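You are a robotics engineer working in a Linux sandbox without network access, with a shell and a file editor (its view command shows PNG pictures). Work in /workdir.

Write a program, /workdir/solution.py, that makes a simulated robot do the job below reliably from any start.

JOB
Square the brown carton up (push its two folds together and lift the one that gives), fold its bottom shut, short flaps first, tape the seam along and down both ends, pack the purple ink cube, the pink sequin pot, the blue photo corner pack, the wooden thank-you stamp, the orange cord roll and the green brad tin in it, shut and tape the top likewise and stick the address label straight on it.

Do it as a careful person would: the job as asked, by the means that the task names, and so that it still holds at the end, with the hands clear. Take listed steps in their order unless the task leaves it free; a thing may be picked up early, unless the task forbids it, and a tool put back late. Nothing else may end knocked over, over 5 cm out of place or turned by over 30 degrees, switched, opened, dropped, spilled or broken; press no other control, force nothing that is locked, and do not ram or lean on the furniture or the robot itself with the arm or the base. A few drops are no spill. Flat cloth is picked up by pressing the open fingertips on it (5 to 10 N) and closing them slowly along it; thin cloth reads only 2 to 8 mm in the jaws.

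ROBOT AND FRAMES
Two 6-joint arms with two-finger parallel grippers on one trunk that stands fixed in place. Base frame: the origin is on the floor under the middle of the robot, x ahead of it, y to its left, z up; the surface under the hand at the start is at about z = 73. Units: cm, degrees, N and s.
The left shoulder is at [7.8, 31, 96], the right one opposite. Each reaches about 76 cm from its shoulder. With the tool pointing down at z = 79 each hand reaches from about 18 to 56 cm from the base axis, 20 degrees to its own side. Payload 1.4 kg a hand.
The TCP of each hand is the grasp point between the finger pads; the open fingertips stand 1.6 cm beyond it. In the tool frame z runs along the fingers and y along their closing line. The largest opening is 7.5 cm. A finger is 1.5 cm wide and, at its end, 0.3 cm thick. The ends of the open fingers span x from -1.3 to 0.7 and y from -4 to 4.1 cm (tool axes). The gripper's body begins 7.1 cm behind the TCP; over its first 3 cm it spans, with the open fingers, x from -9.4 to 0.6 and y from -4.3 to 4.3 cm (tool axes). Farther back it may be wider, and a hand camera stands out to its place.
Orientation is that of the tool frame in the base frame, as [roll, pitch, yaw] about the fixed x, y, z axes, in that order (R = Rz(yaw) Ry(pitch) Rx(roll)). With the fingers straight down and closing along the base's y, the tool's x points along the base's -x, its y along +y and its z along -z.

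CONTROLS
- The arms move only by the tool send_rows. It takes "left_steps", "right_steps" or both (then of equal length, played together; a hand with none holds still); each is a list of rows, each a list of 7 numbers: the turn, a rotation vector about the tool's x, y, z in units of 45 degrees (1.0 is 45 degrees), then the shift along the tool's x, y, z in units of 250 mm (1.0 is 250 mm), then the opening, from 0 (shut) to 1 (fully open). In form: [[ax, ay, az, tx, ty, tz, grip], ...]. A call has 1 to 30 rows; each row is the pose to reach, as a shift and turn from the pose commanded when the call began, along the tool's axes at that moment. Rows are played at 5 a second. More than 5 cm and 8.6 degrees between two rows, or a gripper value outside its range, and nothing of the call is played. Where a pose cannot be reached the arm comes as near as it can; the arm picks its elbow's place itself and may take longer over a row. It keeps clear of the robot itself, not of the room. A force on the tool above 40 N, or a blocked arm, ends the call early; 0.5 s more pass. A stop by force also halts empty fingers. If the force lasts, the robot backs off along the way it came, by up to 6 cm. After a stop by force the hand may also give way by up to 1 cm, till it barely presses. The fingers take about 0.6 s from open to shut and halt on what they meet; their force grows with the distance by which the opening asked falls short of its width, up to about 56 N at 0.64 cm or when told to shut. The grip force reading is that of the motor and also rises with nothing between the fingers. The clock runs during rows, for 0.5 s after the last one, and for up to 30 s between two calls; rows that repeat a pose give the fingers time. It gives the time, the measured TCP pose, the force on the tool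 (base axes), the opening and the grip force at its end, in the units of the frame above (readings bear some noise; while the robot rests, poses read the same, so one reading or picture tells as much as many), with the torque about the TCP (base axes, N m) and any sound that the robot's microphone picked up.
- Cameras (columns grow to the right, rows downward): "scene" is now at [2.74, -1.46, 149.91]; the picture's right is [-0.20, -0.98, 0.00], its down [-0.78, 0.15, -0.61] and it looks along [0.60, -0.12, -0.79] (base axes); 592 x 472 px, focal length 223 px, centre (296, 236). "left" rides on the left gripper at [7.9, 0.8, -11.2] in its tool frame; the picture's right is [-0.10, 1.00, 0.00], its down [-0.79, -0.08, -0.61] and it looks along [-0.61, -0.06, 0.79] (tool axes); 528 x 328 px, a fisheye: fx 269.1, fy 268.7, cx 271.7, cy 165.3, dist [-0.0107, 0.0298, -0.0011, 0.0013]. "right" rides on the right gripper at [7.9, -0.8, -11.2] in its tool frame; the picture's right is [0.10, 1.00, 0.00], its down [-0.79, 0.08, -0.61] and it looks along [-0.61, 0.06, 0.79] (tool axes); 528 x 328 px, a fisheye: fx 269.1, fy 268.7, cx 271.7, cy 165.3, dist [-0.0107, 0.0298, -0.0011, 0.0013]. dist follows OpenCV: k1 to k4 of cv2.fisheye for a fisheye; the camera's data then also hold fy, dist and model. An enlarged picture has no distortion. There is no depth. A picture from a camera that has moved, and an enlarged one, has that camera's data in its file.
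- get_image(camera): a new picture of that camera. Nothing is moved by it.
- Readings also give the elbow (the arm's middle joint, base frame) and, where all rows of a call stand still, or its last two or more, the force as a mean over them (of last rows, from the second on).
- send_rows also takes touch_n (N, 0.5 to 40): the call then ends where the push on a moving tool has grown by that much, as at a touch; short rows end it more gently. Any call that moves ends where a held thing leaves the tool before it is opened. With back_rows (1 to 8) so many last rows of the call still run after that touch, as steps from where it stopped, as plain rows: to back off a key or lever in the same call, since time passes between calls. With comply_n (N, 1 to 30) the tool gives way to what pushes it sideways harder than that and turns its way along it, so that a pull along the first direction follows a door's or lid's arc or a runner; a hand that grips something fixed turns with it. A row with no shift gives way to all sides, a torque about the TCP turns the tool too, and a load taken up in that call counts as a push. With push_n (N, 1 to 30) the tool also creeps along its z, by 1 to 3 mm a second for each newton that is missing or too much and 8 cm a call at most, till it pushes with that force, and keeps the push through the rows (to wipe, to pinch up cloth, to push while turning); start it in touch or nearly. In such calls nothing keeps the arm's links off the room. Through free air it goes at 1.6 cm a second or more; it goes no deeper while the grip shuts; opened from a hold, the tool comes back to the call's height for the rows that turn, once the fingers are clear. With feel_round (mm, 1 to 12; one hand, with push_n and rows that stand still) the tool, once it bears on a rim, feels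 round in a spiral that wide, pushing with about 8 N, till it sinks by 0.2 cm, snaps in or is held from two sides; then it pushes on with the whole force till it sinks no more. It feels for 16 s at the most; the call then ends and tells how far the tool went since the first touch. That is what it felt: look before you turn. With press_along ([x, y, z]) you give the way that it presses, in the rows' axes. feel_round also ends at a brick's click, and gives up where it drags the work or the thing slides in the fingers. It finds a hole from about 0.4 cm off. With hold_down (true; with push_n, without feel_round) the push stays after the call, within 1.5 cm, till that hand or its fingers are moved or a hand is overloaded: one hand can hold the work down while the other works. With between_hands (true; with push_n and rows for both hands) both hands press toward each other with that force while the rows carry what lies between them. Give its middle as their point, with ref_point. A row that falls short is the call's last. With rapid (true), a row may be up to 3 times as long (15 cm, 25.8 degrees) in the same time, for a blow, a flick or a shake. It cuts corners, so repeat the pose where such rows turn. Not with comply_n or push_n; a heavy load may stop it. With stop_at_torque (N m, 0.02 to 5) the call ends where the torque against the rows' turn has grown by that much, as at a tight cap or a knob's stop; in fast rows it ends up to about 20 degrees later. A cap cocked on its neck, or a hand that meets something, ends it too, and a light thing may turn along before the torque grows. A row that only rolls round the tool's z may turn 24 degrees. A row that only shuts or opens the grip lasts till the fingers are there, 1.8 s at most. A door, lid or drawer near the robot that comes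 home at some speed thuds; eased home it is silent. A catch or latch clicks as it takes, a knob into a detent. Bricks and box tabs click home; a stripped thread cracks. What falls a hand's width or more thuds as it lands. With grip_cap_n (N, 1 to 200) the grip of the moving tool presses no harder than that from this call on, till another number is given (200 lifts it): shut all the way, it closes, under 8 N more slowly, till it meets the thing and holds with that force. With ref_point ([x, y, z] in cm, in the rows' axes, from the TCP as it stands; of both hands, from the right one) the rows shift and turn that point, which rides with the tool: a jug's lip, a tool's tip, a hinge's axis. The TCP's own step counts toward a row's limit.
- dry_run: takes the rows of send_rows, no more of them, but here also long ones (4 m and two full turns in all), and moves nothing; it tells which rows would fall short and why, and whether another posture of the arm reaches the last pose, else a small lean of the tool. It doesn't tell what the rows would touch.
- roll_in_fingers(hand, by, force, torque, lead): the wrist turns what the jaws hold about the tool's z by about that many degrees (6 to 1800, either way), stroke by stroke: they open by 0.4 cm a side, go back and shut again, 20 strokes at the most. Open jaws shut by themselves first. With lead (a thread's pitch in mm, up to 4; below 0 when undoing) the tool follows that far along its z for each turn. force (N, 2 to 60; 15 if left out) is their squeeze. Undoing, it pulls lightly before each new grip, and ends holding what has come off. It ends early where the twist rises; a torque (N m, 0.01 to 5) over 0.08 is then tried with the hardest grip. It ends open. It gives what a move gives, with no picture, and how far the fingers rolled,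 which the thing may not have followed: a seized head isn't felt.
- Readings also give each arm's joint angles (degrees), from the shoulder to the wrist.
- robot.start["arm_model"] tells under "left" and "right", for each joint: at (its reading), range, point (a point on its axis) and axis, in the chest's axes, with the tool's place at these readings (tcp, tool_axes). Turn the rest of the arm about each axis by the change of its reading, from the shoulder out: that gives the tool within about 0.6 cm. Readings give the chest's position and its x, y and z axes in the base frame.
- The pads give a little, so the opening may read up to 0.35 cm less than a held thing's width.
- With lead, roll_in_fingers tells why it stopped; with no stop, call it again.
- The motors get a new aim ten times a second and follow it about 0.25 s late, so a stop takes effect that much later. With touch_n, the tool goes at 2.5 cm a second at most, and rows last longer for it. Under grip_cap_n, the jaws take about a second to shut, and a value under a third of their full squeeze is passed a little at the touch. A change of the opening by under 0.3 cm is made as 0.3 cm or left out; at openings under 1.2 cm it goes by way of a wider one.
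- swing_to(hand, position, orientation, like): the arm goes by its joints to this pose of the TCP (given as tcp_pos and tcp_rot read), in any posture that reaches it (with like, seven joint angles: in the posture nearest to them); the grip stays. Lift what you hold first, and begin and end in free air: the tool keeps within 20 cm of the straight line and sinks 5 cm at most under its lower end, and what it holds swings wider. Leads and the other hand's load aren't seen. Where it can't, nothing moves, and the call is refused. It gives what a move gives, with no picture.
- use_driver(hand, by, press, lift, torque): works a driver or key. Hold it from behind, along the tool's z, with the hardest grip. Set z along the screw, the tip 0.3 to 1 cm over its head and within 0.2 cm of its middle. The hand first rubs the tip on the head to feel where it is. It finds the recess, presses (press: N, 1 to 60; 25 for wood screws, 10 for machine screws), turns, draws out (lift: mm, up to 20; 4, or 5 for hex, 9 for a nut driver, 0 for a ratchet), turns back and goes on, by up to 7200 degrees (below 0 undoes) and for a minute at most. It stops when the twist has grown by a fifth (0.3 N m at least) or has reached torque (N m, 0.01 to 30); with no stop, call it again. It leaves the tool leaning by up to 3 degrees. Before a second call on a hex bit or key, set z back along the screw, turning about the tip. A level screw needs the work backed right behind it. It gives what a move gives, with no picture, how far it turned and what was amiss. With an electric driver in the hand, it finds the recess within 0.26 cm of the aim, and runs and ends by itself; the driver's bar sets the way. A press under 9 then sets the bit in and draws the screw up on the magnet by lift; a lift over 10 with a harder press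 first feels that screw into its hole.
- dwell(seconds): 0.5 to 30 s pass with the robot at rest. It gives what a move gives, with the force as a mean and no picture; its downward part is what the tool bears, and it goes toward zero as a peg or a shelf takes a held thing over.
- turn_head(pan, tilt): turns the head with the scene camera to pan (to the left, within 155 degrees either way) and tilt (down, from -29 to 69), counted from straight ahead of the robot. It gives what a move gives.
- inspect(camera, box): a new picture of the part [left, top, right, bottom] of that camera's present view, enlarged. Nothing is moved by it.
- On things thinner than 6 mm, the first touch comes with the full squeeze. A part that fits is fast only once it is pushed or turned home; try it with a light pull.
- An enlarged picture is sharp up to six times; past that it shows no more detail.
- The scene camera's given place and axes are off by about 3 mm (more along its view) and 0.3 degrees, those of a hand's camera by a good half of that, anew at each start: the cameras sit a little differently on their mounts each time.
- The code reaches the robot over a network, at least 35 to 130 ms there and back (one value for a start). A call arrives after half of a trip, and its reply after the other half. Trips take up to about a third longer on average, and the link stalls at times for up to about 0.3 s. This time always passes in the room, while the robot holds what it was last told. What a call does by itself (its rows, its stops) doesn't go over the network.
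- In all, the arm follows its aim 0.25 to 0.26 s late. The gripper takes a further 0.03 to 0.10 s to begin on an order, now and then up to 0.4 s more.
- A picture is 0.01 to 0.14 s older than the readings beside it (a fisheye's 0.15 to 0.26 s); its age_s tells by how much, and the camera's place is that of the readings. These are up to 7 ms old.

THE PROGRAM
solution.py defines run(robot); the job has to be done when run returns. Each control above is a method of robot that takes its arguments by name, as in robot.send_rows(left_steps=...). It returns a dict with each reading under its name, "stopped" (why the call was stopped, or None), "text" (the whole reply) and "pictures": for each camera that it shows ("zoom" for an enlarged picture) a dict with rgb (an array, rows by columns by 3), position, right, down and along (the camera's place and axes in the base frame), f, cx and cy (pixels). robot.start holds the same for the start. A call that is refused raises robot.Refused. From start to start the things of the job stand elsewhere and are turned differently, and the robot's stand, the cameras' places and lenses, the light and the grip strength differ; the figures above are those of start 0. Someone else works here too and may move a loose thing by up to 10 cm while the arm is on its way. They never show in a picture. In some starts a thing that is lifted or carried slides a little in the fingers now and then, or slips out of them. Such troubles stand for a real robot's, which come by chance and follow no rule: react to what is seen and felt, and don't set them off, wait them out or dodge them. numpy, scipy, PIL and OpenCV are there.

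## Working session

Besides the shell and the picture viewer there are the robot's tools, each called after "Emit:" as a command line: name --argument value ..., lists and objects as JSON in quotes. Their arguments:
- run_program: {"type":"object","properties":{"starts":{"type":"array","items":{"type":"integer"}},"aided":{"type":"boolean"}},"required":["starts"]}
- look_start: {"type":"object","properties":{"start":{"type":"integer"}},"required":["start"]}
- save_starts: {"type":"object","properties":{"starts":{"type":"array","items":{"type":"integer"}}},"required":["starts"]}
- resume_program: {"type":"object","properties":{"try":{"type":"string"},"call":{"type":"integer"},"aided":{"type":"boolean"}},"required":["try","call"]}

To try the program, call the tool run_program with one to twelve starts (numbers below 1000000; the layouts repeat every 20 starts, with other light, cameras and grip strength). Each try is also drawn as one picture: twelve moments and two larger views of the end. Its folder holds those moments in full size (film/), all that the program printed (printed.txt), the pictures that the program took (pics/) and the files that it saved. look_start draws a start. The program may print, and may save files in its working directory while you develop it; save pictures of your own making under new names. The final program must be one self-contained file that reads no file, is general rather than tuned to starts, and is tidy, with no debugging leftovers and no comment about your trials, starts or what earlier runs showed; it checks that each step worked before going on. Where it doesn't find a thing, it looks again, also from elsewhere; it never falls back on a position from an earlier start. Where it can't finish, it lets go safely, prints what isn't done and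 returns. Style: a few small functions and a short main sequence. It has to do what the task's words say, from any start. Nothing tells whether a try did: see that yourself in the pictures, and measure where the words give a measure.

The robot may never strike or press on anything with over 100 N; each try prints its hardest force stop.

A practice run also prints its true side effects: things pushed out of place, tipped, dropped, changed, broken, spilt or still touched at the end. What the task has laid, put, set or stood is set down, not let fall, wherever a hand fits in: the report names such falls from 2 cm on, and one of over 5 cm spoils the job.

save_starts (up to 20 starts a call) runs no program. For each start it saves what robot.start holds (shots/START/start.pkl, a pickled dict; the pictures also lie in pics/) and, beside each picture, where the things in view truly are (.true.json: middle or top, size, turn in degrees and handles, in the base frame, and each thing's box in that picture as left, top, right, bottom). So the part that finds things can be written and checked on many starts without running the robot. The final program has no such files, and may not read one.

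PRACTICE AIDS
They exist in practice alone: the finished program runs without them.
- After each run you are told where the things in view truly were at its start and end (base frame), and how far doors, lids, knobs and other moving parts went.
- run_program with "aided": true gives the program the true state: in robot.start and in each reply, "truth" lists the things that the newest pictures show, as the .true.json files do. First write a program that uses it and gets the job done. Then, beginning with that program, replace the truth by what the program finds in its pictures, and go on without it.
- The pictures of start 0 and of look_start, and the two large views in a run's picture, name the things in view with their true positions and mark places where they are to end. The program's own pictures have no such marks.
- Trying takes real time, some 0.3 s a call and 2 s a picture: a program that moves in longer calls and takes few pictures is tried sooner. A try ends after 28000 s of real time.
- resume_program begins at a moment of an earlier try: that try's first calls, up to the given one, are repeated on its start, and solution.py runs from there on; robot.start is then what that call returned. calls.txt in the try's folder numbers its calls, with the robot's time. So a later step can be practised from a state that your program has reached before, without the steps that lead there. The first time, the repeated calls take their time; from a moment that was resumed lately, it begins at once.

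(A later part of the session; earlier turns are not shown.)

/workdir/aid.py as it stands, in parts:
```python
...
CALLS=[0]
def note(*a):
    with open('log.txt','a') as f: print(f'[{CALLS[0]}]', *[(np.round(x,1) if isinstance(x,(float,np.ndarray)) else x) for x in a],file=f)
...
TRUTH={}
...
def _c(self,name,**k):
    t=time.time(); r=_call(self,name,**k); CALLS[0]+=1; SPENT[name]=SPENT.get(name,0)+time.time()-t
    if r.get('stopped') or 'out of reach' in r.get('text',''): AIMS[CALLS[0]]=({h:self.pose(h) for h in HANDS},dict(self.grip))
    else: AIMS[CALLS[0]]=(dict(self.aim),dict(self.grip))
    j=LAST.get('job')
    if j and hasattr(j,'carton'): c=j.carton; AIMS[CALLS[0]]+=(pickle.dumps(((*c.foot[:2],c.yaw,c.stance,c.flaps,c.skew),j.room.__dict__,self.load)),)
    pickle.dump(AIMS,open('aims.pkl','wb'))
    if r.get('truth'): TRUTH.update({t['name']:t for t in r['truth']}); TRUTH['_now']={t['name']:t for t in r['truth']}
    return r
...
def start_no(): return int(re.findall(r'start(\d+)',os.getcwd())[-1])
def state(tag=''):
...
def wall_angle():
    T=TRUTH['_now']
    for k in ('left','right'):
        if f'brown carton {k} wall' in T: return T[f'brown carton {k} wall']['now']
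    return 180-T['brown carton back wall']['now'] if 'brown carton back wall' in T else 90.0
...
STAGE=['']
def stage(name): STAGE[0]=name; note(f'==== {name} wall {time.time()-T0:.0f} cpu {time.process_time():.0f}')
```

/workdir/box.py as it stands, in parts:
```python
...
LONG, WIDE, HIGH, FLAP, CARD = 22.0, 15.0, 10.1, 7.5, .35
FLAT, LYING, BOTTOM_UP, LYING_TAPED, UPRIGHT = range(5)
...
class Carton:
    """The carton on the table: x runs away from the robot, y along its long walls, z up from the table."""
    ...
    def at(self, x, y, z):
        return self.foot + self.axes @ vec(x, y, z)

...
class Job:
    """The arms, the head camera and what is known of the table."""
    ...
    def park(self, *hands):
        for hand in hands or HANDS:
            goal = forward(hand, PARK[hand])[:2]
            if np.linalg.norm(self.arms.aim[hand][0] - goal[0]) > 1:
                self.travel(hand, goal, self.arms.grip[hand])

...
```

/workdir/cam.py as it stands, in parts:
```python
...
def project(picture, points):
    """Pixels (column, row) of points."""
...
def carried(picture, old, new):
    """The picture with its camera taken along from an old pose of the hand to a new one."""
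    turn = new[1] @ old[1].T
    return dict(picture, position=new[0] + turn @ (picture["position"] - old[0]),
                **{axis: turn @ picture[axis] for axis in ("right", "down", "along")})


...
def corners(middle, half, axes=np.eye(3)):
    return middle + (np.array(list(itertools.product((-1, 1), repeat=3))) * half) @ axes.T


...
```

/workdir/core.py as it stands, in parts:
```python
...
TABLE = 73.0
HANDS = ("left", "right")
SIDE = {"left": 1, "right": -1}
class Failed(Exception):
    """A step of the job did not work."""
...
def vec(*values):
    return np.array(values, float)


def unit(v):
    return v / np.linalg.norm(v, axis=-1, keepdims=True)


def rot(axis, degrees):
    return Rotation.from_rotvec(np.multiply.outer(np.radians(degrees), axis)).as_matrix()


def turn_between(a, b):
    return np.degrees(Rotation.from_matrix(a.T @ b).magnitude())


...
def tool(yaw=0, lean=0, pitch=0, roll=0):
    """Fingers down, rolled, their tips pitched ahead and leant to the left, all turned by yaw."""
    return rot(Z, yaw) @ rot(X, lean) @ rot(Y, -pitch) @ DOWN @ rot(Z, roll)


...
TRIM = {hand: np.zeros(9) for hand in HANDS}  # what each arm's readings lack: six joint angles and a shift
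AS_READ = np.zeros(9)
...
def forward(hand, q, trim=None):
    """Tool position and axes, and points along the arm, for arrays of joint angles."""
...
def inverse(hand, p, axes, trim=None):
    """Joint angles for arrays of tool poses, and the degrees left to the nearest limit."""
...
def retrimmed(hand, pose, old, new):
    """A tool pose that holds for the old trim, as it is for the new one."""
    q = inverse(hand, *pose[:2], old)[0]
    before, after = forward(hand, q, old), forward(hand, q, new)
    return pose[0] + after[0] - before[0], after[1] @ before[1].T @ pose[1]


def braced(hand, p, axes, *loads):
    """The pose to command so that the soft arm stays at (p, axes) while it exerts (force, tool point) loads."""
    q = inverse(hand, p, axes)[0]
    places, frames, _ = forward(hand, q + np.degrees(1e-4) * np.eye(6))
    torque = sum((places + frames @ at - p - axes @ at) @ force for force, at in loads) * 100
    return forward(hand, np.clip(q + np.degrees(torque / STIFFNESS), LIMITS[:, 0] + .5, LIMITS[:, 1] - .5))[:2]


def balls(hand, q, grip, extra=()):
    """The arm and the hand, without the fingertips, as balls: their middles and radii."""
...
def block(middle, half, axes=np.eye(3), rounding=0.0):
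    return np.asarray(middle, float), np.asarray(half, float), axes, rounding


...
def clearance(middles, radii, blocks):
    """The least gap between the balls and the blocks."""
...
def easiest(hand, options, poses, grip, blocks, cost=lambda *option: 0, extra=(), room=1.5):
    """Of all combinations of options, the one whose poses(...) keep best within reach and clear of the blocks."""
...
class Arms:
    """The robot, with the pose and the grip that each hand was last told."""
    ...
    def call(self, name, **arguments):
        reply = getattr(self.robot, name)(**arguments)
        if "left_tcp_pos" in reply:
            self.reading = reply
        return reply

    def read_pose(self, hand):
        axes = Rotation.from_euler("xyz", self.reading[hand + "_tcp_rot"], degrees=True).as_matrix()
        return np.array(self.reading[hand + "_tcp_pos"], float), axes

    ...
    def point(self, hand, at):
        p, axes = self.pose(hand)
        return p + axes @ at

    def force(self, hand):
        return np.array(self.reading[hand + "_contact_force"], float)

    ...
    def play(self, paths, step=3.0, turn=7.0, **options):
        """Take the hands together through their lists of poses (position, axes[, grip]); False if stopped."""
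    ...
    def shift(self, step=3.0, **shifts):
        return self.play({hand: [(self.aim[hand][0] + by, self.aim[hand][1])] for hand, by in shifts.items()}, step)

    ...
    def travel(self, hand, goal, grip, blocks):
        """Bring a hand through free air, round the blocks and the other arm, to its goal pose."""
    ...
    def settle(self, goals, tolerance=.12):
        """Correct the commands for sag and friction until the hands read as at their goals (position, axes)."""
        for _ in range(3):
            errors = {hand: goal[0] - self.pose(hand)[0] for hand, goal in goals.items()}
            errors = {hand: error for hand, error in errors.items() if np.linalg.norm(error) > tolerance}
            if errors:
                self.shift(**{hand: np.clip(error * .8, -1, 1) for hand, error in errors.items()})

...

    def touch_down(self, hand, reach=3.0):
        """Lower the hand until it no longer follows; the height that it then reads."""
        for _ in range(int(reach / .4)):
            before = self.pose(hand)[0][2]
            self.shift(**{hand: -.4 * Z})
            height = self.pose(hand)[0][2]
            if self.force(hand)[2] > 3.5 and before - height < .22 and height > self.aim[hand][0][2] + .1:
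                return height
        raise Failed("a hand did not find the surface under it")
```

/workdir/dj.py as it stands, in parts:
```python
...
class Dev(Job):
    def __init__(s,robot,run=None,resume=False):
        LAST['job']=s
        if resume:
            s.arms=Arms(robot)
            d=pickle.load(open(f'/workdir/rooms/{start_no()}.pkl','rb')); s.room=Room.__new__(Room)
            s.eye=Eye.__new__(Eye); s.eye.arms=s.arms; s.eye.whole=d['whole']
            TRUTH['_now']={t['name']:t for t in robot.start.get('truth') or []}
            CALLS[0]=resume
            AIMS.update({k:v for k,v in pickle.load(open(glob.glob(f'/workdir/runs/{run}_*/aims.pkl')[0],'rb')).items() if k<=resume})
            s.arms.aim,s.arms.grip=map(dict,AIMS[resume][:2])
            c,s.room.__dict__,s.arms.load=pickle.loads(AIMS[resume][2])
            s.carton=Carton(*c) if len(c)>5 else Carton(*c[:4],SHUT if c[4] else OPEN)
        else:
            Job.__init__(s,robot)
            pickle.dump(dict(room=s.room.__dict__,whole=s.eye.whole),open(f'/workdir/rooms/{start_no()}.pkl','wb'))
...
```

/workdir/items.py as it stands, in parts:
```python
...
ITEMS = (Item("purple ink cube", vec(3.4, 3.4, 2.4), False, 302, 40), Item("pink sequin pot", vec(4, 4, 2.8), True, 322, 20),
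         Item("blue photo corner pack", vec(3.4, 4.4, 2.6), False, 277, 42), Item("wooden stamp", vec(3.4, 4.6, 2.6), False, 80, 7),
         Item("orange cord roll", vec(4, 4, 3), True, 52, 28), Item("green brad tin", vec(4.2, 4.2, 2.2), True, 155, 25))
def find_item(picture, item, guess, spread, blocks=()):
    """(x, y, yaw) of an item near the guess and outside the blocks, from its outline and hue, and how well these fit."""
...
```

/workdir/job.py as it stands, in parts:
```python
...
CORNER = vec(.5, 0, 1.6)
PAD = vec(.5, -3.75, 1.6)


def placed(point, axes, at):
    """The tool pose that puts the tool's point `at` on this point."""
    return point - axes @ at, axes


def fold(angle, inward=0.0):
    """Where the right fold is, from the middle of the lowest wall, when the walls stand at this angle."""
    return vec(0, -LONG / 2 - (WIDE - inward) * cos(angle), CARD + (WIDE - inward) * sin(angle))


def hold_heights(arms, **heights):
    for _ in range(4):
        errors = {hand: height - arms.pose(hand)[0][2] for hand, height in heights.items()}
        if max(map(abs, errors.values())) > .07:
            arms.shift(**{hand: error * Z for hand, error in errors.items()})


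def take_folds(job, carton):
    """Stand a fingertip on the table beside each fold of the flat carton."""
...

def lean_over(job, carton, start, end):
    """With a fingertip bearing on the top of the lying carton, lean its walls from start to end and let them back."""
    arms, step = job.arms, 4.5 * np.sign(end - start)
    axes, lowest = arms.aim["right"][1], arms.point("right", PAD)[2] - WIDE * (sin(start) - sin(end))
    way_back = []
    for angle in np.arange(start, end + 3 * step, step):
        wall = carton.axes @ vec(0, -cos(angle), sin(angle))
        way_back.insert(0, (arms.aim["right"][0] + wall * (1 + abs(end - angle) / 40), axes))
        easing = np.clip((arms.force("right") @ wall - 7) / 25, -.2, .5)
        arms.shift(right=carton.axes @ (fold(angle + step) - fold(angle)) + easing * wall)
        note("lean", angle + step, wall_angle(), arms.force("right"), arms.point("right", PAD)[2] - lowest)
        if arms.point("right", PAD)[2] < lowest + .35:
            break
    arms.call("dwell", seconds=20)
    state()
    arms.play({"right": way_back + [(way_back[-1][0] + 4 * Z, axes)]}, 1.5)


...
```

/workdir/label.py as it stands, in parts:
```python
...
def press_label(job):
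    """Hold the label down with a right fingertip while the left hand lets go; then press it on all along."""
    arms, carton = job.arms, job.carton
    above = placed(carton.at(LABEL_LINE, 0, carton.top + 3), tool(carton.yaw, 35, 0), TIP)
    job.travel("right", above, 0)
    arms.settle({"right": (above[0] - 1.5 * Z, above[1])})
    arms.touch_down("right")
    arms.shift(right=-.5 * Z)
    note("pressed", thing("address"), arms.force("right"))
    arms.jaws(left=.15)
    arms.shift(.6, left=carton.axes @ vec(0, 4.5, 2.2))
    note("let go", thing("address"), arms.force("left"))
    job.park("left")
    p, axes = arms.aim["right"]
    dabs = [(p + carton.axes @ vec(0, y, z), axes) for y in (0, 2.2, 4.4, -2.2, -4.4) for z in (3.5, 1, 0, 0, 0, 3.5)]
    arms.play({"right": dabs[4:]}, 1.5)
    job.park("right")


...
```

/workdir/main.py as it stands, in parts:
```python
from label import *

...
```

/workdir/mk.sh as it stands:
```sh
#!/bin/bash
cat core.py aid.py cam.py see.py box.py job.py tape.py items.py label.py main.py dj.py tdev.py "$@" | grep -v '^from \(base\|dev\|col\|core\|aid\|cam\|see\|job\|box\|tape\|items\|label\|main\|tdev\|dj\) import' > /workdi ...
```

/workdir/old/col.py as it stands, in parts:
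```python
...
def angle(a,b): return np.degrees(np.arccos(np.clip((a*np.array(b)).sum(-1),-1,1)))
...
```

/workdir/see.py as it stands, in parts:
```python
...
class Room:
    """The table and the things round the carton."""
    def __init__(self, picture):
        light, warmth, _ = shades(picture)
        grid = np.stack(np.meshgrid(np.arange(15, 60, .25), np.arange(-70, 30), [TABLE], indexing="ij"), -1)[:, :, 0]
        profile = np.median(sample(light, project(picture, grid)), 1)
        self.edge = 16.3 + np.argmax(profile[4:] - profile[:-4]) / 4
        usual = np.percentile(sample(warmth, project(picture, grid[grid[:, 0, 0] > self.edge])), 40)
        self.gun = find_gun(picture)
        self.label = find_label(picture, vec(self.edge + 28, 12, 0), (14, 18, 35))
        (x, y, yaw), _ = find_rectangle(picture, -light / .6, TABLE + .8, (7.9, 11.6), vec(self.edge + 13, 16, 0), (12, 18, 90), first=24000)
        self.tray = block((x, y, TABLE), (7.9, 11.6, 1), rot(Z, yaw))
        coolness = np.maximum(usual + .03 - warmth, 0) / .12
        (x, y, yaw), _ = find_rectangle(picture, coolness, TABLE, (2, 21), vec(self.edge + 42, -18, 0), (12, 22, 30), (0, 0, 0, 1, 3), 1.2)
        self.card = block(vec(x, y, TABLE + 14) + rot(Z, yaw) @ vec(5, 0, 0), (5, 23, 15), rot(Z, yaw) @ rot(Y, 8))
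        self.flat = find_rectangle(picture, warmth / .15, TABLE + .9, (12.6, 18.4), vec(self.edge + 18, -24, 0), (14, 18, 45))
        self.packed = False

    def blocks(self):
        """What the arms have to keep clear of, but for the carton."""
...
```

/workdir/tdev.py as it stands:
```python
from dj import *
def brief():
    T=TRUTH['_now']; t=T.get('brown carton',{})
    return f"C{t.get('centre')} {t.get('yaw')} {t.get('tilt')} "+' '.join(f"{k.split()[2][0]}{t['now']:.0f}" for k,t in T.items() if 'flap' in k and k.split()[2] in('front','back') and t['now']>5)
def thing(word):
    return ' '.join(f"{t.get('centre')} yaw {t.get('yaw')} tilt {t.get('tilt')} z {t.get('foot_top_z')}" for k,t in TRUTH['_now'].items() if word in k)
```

```bash
cd /workdir; python3 - <<'E'
s=open('see.py').read()
s=s.replace('''        self.card = block(vec(x, y, TABLE + 14) + rot(Z, yaw) @ vec(5, 0, 0), (5, 23, 15), rot(Z, yaw) @ rot(Y, 8))
''','''        leaning = rot(Z, yaw) @ rot(Y, 30)
        self.card = block(vec(x, y, TABLE) + leaning @ vec(-.1, 0, 13.8), (2, 22, 16), leaning)
''')
open('see.py','w').write(s)
E
cat > cal.py <<'E'
from label import *


# ---------------------------------------------------------------- learning where the hands truly are

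GRAIN = .15
Mark = collections.namedtuple("Mark", "point axes patch doubt")


def flattened(picture, middle, axes, half):
    """What the picture shows of a rectangle in the plane of the axes' x and y."""
    x, y = (np.arange(-int(size / GRAIN), int(size / GRAIN) + 1) * GRAIN for size in half)
    pixels = project(picture, middle + x[:, None] * axes[:, 0] + y[:, None, None] * axes[:, 1])
    return np.sqrt(np.float32(cv2.remap(cv2.GaussianBlur(picture["rgb"], (0, 0), .7), np.float32(pixels), None, cv2.INTER_LINEAR)))


def landmarks(job):
    """Telling patches of the card, the label, the flat carton and the items, as the head camera sees them."""
    room, marks = job.room, []

    def mark(picture, point, axes, doubt):
        marks.append(Mark(point, axes, flattened(picture, point, axes, (2, 2)), doubt * unit(point - picture["position"])))

    middle, _, axes, _ = room.card
    for middle, axes, half, count, doubt in ((middle - 2 * axes @ X, axes[:, [1, 2, 0]], (19, 12), 24, .7), (*room.label, (5.7, 3.8), 8, .15),
                                             (job.carton.at(0, -7.5, 1), job.carton.axes, (13.5, 19.5), 10, .4)):
        picture = job.eye.look(corners(middle, vec(*half, 0) + 3, axes))
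        green = flattened(picture, middle, axes, half)[..., 1].copy()
        for pixel in cv2.goodFeaturesToTrack(green, count, .02, 17, blockSize=9)[:, 0]:
            mark(picture, middle + axes[:, :2] @ (pixel * GRAIN - half), axes, doubt)
    picture = job.eye.look(corners(room.tray[0], (14, 14, 3)))
    for item in ITEMS:
        (x, y, _), _ = find_item(picture, item, room.tray[0], 11)
        mark(picture, vec(x, y, TABLE + .4 + item.size[2]), np.eye(3), .15)
    return marks


def sighting(picture, mark, doubt):
    """The pixel that shows the mark, within `doubt` radians of where it is expected, or None."""
    sight = mark.point - picture["position"]
    if unit(sight) @ picture["along"] < .5 or abs(unit(sight) @ mark.axes[:, 2]) < .35:
        return None
    reach = 2 + doubt * np.linalg.norm(sight)
    likeness = cv2.matchTemplate(flattened(picture, mark.point, mark.axes, (reach, reach)), mark.patch, cv2.TM_CCOEFF_NORMED)
    _, best, _, place = cv2.minMaxLoc(likeness)
    return project(picture, mark.point + mark.axes[:, :2] @ (vec(*place) - len(likeness) // 2) * GRAIN) if best > .72 else None


def survey_postures(job, hand, marks):
    """Very different postures near the work, in which the hand's camera faces many marks."""
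    q = np.random.default_rng(0).uniform((-25, 5, 30, -10, 25, -108), (68, 80, 130, 80, 150, 108), (30000, 6))
    p, axes, _ = forward(hand, q)
    near = (np.abs(p - (job.room.edge / 2 + 29, -8 + 12 * SIDE[hand], TABLE + 15)) < (12, 20, 7)).all(1)
    q, p, axes = q[near], p[near], axes[near]
    sights = unit(np.array([mark.point for mark in marks]) - (p + axes @ vec(7.9, 0, -11.2))[:, None]) @ axes
    facing = (sights @ unit(vec(-.45, 0, .89)) > .72) & (sights @ vec(-.79, 0, -.61) < .3)
    good = (facing.sum(1) > 11) & (inverse(hand, p, axes)[1] > 8) & (clearance(*balls(hand, q, 1), job.blocks()) > 5)
    q, chosen = q[good], [0]
    for _ in range(10):
        chosen.append(np.argmax(np.linalg.norm((q[:, None] - q[chosen]) * (1, 1, 1, 1, 1, .6), axis=-1).min(1)))
    return sorted(q[chosen[1:]], key=lambda q: q[5])


def fit_trim(hand, views, marks):
    """The trim that makes the hand camera's views (pose as read, picture) agree with the marks."""
    q = np.array([inverse(hand, *pose, AS_READ)[0] for pose, _ in views])
    camera, spread = carried(views[0][1], views[0][0], (0, np.eye(3))), vec(*[1] * 3, *[4] * 3, *[1.5] * 3, *[.17] * 6)
    points, doubts = (np.array([getattr(mark, name) for mark in marks]) for name in ("point", "doubt"))
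    unknowns = np.zeros(15 + len(marks))

    def mounts(unknowns):
        (p, axes, _), error = forward(hand, q, unknowns[:9] * spread[:9]), unknowns[9:15] * spread[9:]
        return p + axes @ error[:3], axes @ Rotation.from_rotvec(error[3:], degrees=True).as_matrix()

    def misses(unknowns):
        p, axes = mounts(unknowns)
        seen = np.einsum("ni,nij->nj", (points + doubts * unknowns[15:, None])[which] - p[view], axes[view])
        return project(camera, seen) - pixels

    def errors(unknowns):
        miss = misses(unknowns)
        return np.r_[(miss / (1 + (miss ** 2).sum(1, keepdims=True) / (doubt * 50) ** 2) ** .45).ravel() / 1.5, unknowns]

    for doubt in (.2, .08, .04):
        pictures = [carried(picture, pose, mount) for (pose, picture), *mount in zip(views, *mounts(unknowns))]
        found = [(i, j, pixel) for i, picture in enumerate(pictures) for j, mark in enumerate(marks)
                 if (pixel := sighting(picture, mark, doubt)) is not None]
        if len(found) < 30:
            raise Failed(f"the {hand} camera does not see the table")
        view, which, pixels = map(np.array, zip(*found))
        unknowns = optimize.least_squares(errors, unknowns, max_nfev=30).x
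    note("trim", hand, unknowns[:15] * spread, len(found), "good", np.bincount(view, np.linalg.norm(misses(unknowns), axis=1) < 2.5), np.median(np.linalg.norm(misses(unknowns), axis=1)))
    return unknowns[:9] * spread[:9]


def calibrate(job):
    """The joints read some degrees wrong: find out by how much, from what the hands' cameras see."""
    arms, marks = job.arms, landmarks(job)
    for hand in HANDS:
        views = []
        for q in survey_postures(job, hand, marks):
            job.travel(hand, forward(hand, q)[:2], 1)
            arms.call("dwell", seconds=.5)
            views.append((arms.read_pose(hand), arms.call("get_image", camera=hand)["pictures"][hand]))
        trim = fit_trim(hand, views, marks)
        arms.aim[hand], TRIM[hand] = retrimmed(hand, arms.aim[hand], TRIM[hand], trim), trim
        job.park(hand)
E
sed -i 's/^from label import \*/from cal import */' main.py
sed -i 's/label.py main.py/label.py cal.py main.py/; s/\\|label\\|/\\|label\\|cal\\|/' mk.sh; cat mk.sh
cat > k3.py <<'E'
import pickle,sys,time,builtins
builtins.note=lambda *a:None; builtins.LAST={}
from cal import *
np.set_printoptions(precision=2,suppress=True,linewidth=170)
class FakeEye:
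    def __init__(s,H): s.H=H
    def look(s,pts):
        c=pts.mean(0); return min(s.H[1:],key=lambda p:np.linalg.norm(project(p,c)-(296,236)))
for s in (1,3,5,17):
    d=pickle.load(open(f'runs/098_start{s}/calib.pkl','rb')); H=[h[0] for h in d['heads']]
    job=Job.__new__(Job); job.eye=FakeEye(H); job.room=Room(H[0]); (x,y,yaw),_=job.room.flat
    job.carton=Carton(*(vec(x,y,0)+WIDE/2*rot(Z,yaw)@Y)[:2],yaw,FLAT)
    marks=landmarks(job)
    for hand in HANDS:
        V=[(v['pose'],v['pic']) for v in d['views'] if v['hand']==hand]; t=time.time()
        Q=np.array(survey_postures(job,hand,marks)); t1=time.time()-t
        builtins.note=print; full=fit_trim(hand,V,marks); builtins.note=lambda *a:None; t2=time.time()-t
        q=np.array([inverse(hand,*p)[0] for p,_ in V]); e=[]
        for sub in (V[:10],V[10:20],V[::2][:10],V[1::2][:10]):
            tr=fit_trim(hand,sub,marks); a,b=forward(hand,q,tr),forward(hand,q,full)
            e.append((np.sqrt(((a[0]-b[0])**2).sum(1).mean()),np.mean([turn_between(u,v) for u,v in zip(a[1],b[1])])))
        print(s,hand,'sub errs',np.ravel(e),'t',round(t1,1),round(t2,1))
print(Q.round())
E
python3 k3.py
```

```text
#!/bin/bash
cat core.py aid.py cam.py see.py box.py job.py tape.py items.py label.py cal.py main.py dj.py tdev.py "$@" | grep -v '^from \(base\|dev\|col\|core\|aid\|cam\|see\|job\|box\|tape\|items\|label\|cal\|main\|tdev\|dj\) import' > /workdir/solution.py; cd /workdir; python3 -c "import solution"
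trim left [ 0.14  0.19  0.39  0.85  0.55  0.81  0.03 -0.19  0.2  -0.05  0.07 -0.01 -0.07 -0.38 -0.01] 336 good [10. 32.  5. 16.  2. 27.  8.  8. 20. 16. 14.  6. 14. 10.  7.  8. 24. 10. 20.  9. 14.  7.] 1.0984529974619286
1 left sub errs [0.1  0.22 0.12 0.28 0.09 0.27 0.1  0.1 ] t 0.0 7.2
trim right [ 0.68 -0.34  0.96 -1.21  1.79 -1.56 -0.51 -0.09  0.1  -0.19 -0.08  0.01  0.12 -0.06  0.  ] 252 good [ 8.  3.  5.  8.  2.  6.  9. 10.  8.  3.  9.  4. 10.  9.  8.  8. 21. 13.  5. 24.  8.  7.] 1.287235242519807
1 right sub errs [0.12 0.16 0.1  0.18 0.1  0.12 0.1  0.05] t 0.0 5.7
trim left [ 0.82  0.45  1.12 -0.02  0.87  2.44  0.73  0.12  0.57 -0.01  0.06 -0.17  0.04 -0.   -0.01] 390 good [11.  6. 12. 18. 25.  3. 27. 23.  6. 22. 12. 29. 28.  4.  6. 18. 15. 17.  4. 17. 12. 21.] 1.081086800341728
3 left sub errs [0.22 0.14 0.28 0.41 0.2  0.4  0.1  0.18] t 0.0 8.2
trim right [-0.23 -0.37  1.55  0.61  0.43 -1.33  0.79  0.13  0.03 -0.23  0.25 -0.16 -0.1  -0.06 -0.02] 244 good [ 5. 15.  1. 11.  2.  4.  8.  8.  7.  7. 11. 12. 12. 12. 10. 10.  8. 14. 11.  6.  7. 10.] 1.291370634920884
3 right sub errs [0.3  0.23 0.18 0.19 0.23 0.28 0.06 0.15] t 0.0 5.1
trim left [ 0.25  0.76  0.85  2.13  1.19 -5.95  2.05 -0.3   0.45  0.12  0.11 -0.2  -0.02 -0.14  0.  ] 297 good [ 6.  6.  7.  7.  4. 11. 12.  1. 23. 17. 18.  8. 17.  9.  8.  8. 10.  9. 17. 11.  7. 14.] 1.4008634016213741
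5 left sub errs [0.13 0.12 0.12 0.33 0.15 0.23 0.18 0.28] t 0.0 6.3
trim right [-0.53 -0.35  0.74 -2.58 -0.89  2.15 -0.19  0.07  0.04  0.18  0.06 -0.28 -0.01  0.02 -0.  ] 286 good [16. 10.  3.  6.  3.  6. 13. 10.  6.  9. 18. 20.  2. 10. 13. 10. 12.  4. 16.  9. 17.  8.] 1.5691886945298448
5 right sub errs [0.2  0.37 0.29 0.21 0.18 0.4  0.16 0.33] t 0.0 5.5
trim left [ 0.19  0.3   0.16  4.78  1.48 -0.62  2.2  -0.33 -0.2   0.05  0.01 -0.31 -0.06 -0.12  0.  ] 296 good [ 4.  5.  5. 23. 13.  8.  6.  3. 23. 13. 26.  9. 21. 21.  5. 13. 13.  9.  5.  2.  3. 10.] 1.1883665302853919
17 left sub errs [0.2  0.23 0.08 0.18 0.07 0.25 0.19 0.28] t 0.0 5.3
trim right [ 0.09 -0.69  1.37  3.68 -0.14 -0.63  2.37 -0.05 -0.34  0.33 -0.01 -0.52 -0.13 -0.16 -0.  ] 230 good [14.  6.  8. 10.  5.  8. 12.  4. 14. 11.  4.  0. 18.  8. 13. 10.  2. 17.  7.  9.  8.  8.] 0.9807827384357569
17 right sub errs [0.23 0.31 0.13 0.24 0.19 0.14 0.05 0.11] t 0.0 4.6
[[  51.   32.   79.   74.   96. -103.]
 [  45.   16.  124.    6.  131.  -94.]
 [  13.   26.  119.    0.   26.  -78.]
 [  40.   23.  112.   78.  135.   -3.]
 [  -9.   12.  111.   10.   98.    8.]
 [  42.   64.   40.   68.  138.   11.]
 [ -22.   52.   69.   79.   26.   48.]
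 [  46.   28.  118.   -3.  149.   87.]
 [   2.   24.   93.   76.   88.   98.]
 [  -7.   23.  128.    8.   27.  104.]]
```

```bash
cd /workdir; cp job.py old/job_prepop.py; python3 - <<'E'
s=open('job.py').read()
a=s.index("def hold_heights"); b=s.index("def lean_over")
s=s[:a]+'''def take_folds(job):
    """Stand a fingertip beside each fold of the flat carton; the heights that they read on the table."""
    arms, carton, blocks = job.arms, job.carton, job.room.blocks()

    def left(x, lean, pitch, twist):
        axes = tool(carton.yaw + twist, -lean, pitch)
        return [placed(carton.at(x, y, 0), axes, CORNER) for y in (12.2, 11)]

    def right(x, lean, pitch):
        axes = tool(carton.yaw, lean, pitch)
        return [placed(carton.at(x, 0, 0) + carton.axes @ shift, axes, PAD) for shift in (-27.2 * Y, fold(90), fold(145))]

    places = 0, -2, 2, -3.5, 3.5
    goals = {"left": (*left(*easiest("left", (places, (35, 28), (20, 30, 40, 50), (0, 12, 24)), left, 0, blocks,
                                     lambda x, lean, pitch, twist: twist / 3 + abs(x) * 2 - lean + abs(pitch - 30) / 5, room=2))[0], 0),
             "right": (*right(*easiest("right", (places, (20, 16, 12), (20, 30, 40, 50)), right, 1, blocks,
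                                       lambda x, lean, pitch: abs(x) * 2 - lean * 2 + abs(pitch - 25) / 3))[0], 1)}
    for hand, (p, axes, grip) in goals.items():
        job.travel(hand, (p + 6 * Z, axes), grip)
    arms.play({hand: [(p + 1.3 * Z, axes)] for hand, (p, axes, _) in goals.items()}, 2)
    arms.settle({hand: (p + .9 * Z, axes) for hand, (p, axes, _) in goals.items()}, .25)
    return {hand: arms.touch_down(hand, at) for hand, at in FOLD_TIPS.items()}


def meet_folds(job, heights):
    """Bring the fingertips against the folds at these heights; the right hand's pose at the touch."""
    arms, along = job.arms, job.carton.axes @ Y

    def errors():
        return {hand: np.clip(heights[hand] - arms.point(hand, at)[2], -.5, 1) * Z for hand, at in FOLD_TIPS.items()}

    def lag():
        p, axes = arms.aim["right"]
        return (p + axes @ PAD - arms.point("right", PAD)) @ along

    for _ in range(3):
        arms.shift(**errors())
    arms.shift(.5, left=-1.3 * along, right=.4 * along + errors()["right"])
    arms.shift(left=errors()["left"] - .5 * Z, right=.7 * errors()["right"])
    free = lag()
    for _ in range(10):
        arms.shift(right=.4 * along + .7 * errors()["right"] * (lag() - free < .25))
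        note("meet", lag() - free, arms.point("right", PAD)[2] - heights["right"], arms.force("right"), arms.force("left"))
        if lag() - free > .6:
            break
    return arms.aim["right"][0] - (lag() - free) * along, arms.aim["right"][1]


def pushing(job, touch, angle, force):
    """The right hand's pose that pushes on its fold when the walls stand at this angle."""
    axes = job.carton.axes
    return braced("right", touch[0] + axes @ (fold(angle) - fold(2)), touch[1], (force * axes @ Y, PAD))


def pop_open(job, touch, force):
    """Push the folds together while lifting the right one; whether it gave."""
    arms = job.arms
    path = [pushing(job, touch, angle, np.interp(angle, (2, 6, 13, 21, 35, 55), (2, 7, force, force, 10, 5))) for angle in range(4, 65, 3)]
    for part in (path[:3], path[3:6], path[6:12], path[12:]):
        arms.play({"right": part}, 1.5, 3)
        note(wall_angle(), TRUTH["brown carton inside"]["top"][2], arms.force("right"), arms.force("left"), arms.point("right", PAD)[2])
    span = np.linalg.norm(arms.point("right", PAD) - arms.point("left", CORNER))
    note("span", span)
    if span < 34.5 and arms.force("right") @ job.carton.axes @ Y < -1:
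        return True
    arms.play({"right": [pushing(job, touch, angle, force) for angle, force in ((40, 2), (20, 3), (8, 3), (6, -1))]}, 1.5, 3)
    return False


'''+s[b:]
s=s.replace("PAD = vec(.5, -3.75, 1.6)\n","PAD = vec(.5, -3.75, 1.6)\nFOLD_TIPS = {\"left\": CORNER, \"right\": PAD}\n")
open('job.py','w').write(s)
s=open('core.py').read()
a=s.index("    def touch_down")
s=s[:a]+'''    def touch_down(self, hand, at, reach=3.0):
        """Lower the hand until the tool's point `at` no longer follows; the height that it then reads."""
        start, free = self.point(hand, at)[2], self.force(hand)[2]
        for depth in np.arange(.3, reach, .3):
            before = self.point(hand, at)[2]
            self.shift(**{hand: -.3 * Z})
            height = self.point(hand, at)[2]
            note("touch", hand[0], round(depth, 1), round(before - height, 2), round(height, 2), self.force(hand))
            if self.force(hand)[2] - free > 2.5 and before - height < .08 and height > start - depth + .2:
                return height
        raise Failed("a hand did not find the surface under it")
'''
open('core.py','w').write(s)
s=open('label.py').read()
s=s.replace('arms.touch_down("right")','arms.touch_down("right", CORNER)')
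open('label.py','w').write(s)
s=open('cal.py').read()
s=s.replace("for _ in range(10):\n        chosen","for _ in range(12):\n        chosen")
open('cal.py','w').write(s)
s=open('aid.py').read()
s=s.replace("j.room.__dict__,self.load)),)","j.room.__dict__,self.load)),dict(TRIM))")
open('aid.py','w').write(s)
s=open('dj.py').read()
s=s.replace("            s.arms=Arms(robot)\n","            TRIM.update(pickle.load(open(glob.glob(f'/workdir/runs/{run}_start{start_no()}/aims.pkl')[0],'rb'))[resume][3]); s.arms=Arms(robot)\n")
s=s.replace("glob.glob(f'/workdir/runs/{run}_*/aims.pkl')","glob.glob(f'/workdir/runs/{run}_start{start_no()}/aims.pkl')")
open('dj.py','w').write(s)
E
cat > k4.py <<'E'
import pickle,builtins
builtins.LAST={}; builtins.note=lambda *a:print(*a[1:],end=' | ')
from cal import *
class Stop(Exception): pass
def layout(n):
    d=pickle.load(open(f'rooms/r{n}.pkl','rb')); job=Job.__new__(Job)
    job.room=Room.__new__(Room); job.room.__dict__=dict(d['room'] if isinstance(d['room'],dict) else d['room'].__dict__)
    return job,d
if __name__=='__main__':
  for n in range(20):
    job,d=layout(n); job.room=Room(d['pic']); d['room']=job.room.__dict__; pickle.dump(d,open(f'rooms/r{n}.pkl','wb'))
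    (x,y,yaw),_=job.room.flat; job.carton=Carton(*(vec(x,y,0)+WIDE/2*rot(Z,yaw)@Y)[:2],yaw,FLAT); job.arms=None
    def stop(*a): raise Stop
    job.travel=stop; print(n,job.room.edge,job.carton.foot[:2].round(),round(yaw),end=' ')
    try: take_folds(job)
    except Stop: print()
E
python3 k4.py
```

```text
0 37.05 [ 56. -20.] 5 left (0, 35, 30, 12) margin 55.0 gap 2.1 | right (0, 20, 30) margin 38.0 gap 3.2 | 
1 25.8 [ 41. -14.] -15 left (0, 35, 40, 12) margin 48.0 gap 2.1 | right (0, 20, 20) margin 37.0 gap 3.4 | 
2 36.8 [ 54. -15.] -8 left (0, 28, 40, 24) margin 59.0 gap 2.2 | right (0, 20, 20) margin 44.0 gap 3.4 | 
3 26.05 [ 40. -27.] 15 left (0, 35, 30, 0) margin 43.0 gap 2.4 | right (-3.5, 12, 40) margin 23.0 gap 1.4 | 
4 30.55 [ 49. -14.] 0 left (2, 28, 20, 0) margin 60.0 gap 1.4 | right (0, 20, 20) margin 47.0 gap 3.4 | 
5 26.55 [ 51. -17.] 2 left (0, 28, 40, 0) margin 64.0 gap 2.3 | right (-3.5, 12, 40) margin 54.0 gap 0.5 | 
6 19.8 [ 35. -14.] 12 left (2, 35, 30, 24) margin 26.0 gap 2.3 | right (3.5, 12, 20) margin 48.0 gap 1.5 | 
7 26.8 [ 49. -20.] -20 left (0, 35, 30, 0) margin 39.0 gap 2.4 | right (0, 20, 20) margin 54.0 gap 3.4 | 
8 30.55 [ 50. -11.] 0 left (-2, 28, 20, 0) margin 66.0 gap 1.3 | right (-2, 20, 30) margin 62.0 gap 1.5 | 
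9 32.3 [ 56. -15.] -22 left (-3.5, 35, 50, 24) margin 54.0 gap -0.9 | right (0, 20, 20) margin 50.0 gap 3.4 | 
10 31.05 [ 51. -16.] 1 left (-2, 28, 20, 0) margin 61.0 gap 1.3 | right (0, 20, 50) margin 51.0 gap 1.7 | 
11 21.55 [ 39. -24.] 3 left (0, 35, 30, 0) margin 58.0 gap 2.4 | right (-3.5, 20, 40) margin 20.0 gap 1.5 | 
12 26.05 [ 46. -16.] -5 left (0, 35, 40, 12) margin 55.0 gap 2.1 | right (0, 20, 20) margin 50.0 gap 2.1 | 
13 30.3 [ 50. -12.] 0 left (0, 35, 40, 0) margin 55.0 gap 2.1 | right (-3.5, 20, 30) margin 58.0 gap 2.1 | 
14 22.05 [ 40. -20.] 9 left (0, 35, 40, 12) margin 39.0 gap 2.0 | right (0, 20, 40) margin 33.0 gap 1.4 | 
15 32.3 [ 46. -17.] 29 left (0, 35, 30, 0) margin 37.0 gap 2.4 | right (0, 20, 30) margin 20.0 gap 2.1 | 
16 20.05 [ 33. -10.] 6 left (3.5, 28, 40, 24) margin 34.0 gap 2.0 | right (-2, 16, 30) margin 28.0 gap -0.0 | 
17 20.05 [ 35. -25.] -17 left (0, 35, 30, 0) margin 65.0 gap 2.4 | right (3.5, 20, 20) margin 46.0 gap 2.3 | 
18 19.8 [ 35. -12.] 0 left (0, 35, 40, 0) margin 31.0 gap 2.1 | right (0, 16, 40) margin 21.0 gap 1.5 | 
19 36.3 [ 54. -13.] -14 left (0, 28, 30, 12) margin 53.0 gap 0.9 | right (0, 20, 20) margin 48.0 gap 3.4 | 
```

```bash
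cd /workdir; cat > t6.py <<'E'
from tdev import *
import traceback
def run(robot):
    try:
        job=Dev(robot); arms=job.arms
        stage('cal'); calibrate(job)
        stage('folds'); floor=take_folds(job); along=job.carton.axes@Y; print('floor',np.round(list(floor.values()),2),end=' ')
        back=dict(arms.aim)
        for level in (.9,.7,1.1,.55,.8,1.0):
            touch=meet_folds(job,dict(left=floor['left']+.2,right=floor['right']+level))
            arms.play({'right':[pushing(job,touch,4,4),pushing(job,touch,6,6),pushing(job,touch,10,7)]},1.5,3)
            res='no'
            for f in (10,13,16,19,22,25):
                arms.play({'right':[pushing(job,touch,11,f)]},1.5,3)
                note('RAMP',level,f,wall_angle(),TRUTH["brown carton inside"]["top"][2],arms.force('right'),arms.force('left'),arms.point('left',CORNER))
                if wall_angle()>5: res=f; break
            print(f'{level}:{res}/{np.linalg.norm(arms.force("right")):.0f}',end=' ')
            arms.play({'right':[pushing(job,touch,10,6),pushing(job,touch,3,2),pushing(job,touch,3,-2)]},1.5,3)
            arms.shift(left=.8*Z); arms.shift(left=1.3*along,right=-.5*along); state()
    except Exception as e:
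        note(traceback.format_exc()); print('FAILED',STAGE[0],CALLS[0],repr(e))
E
./mk.sh t6.py
```

```text
(no output)
```

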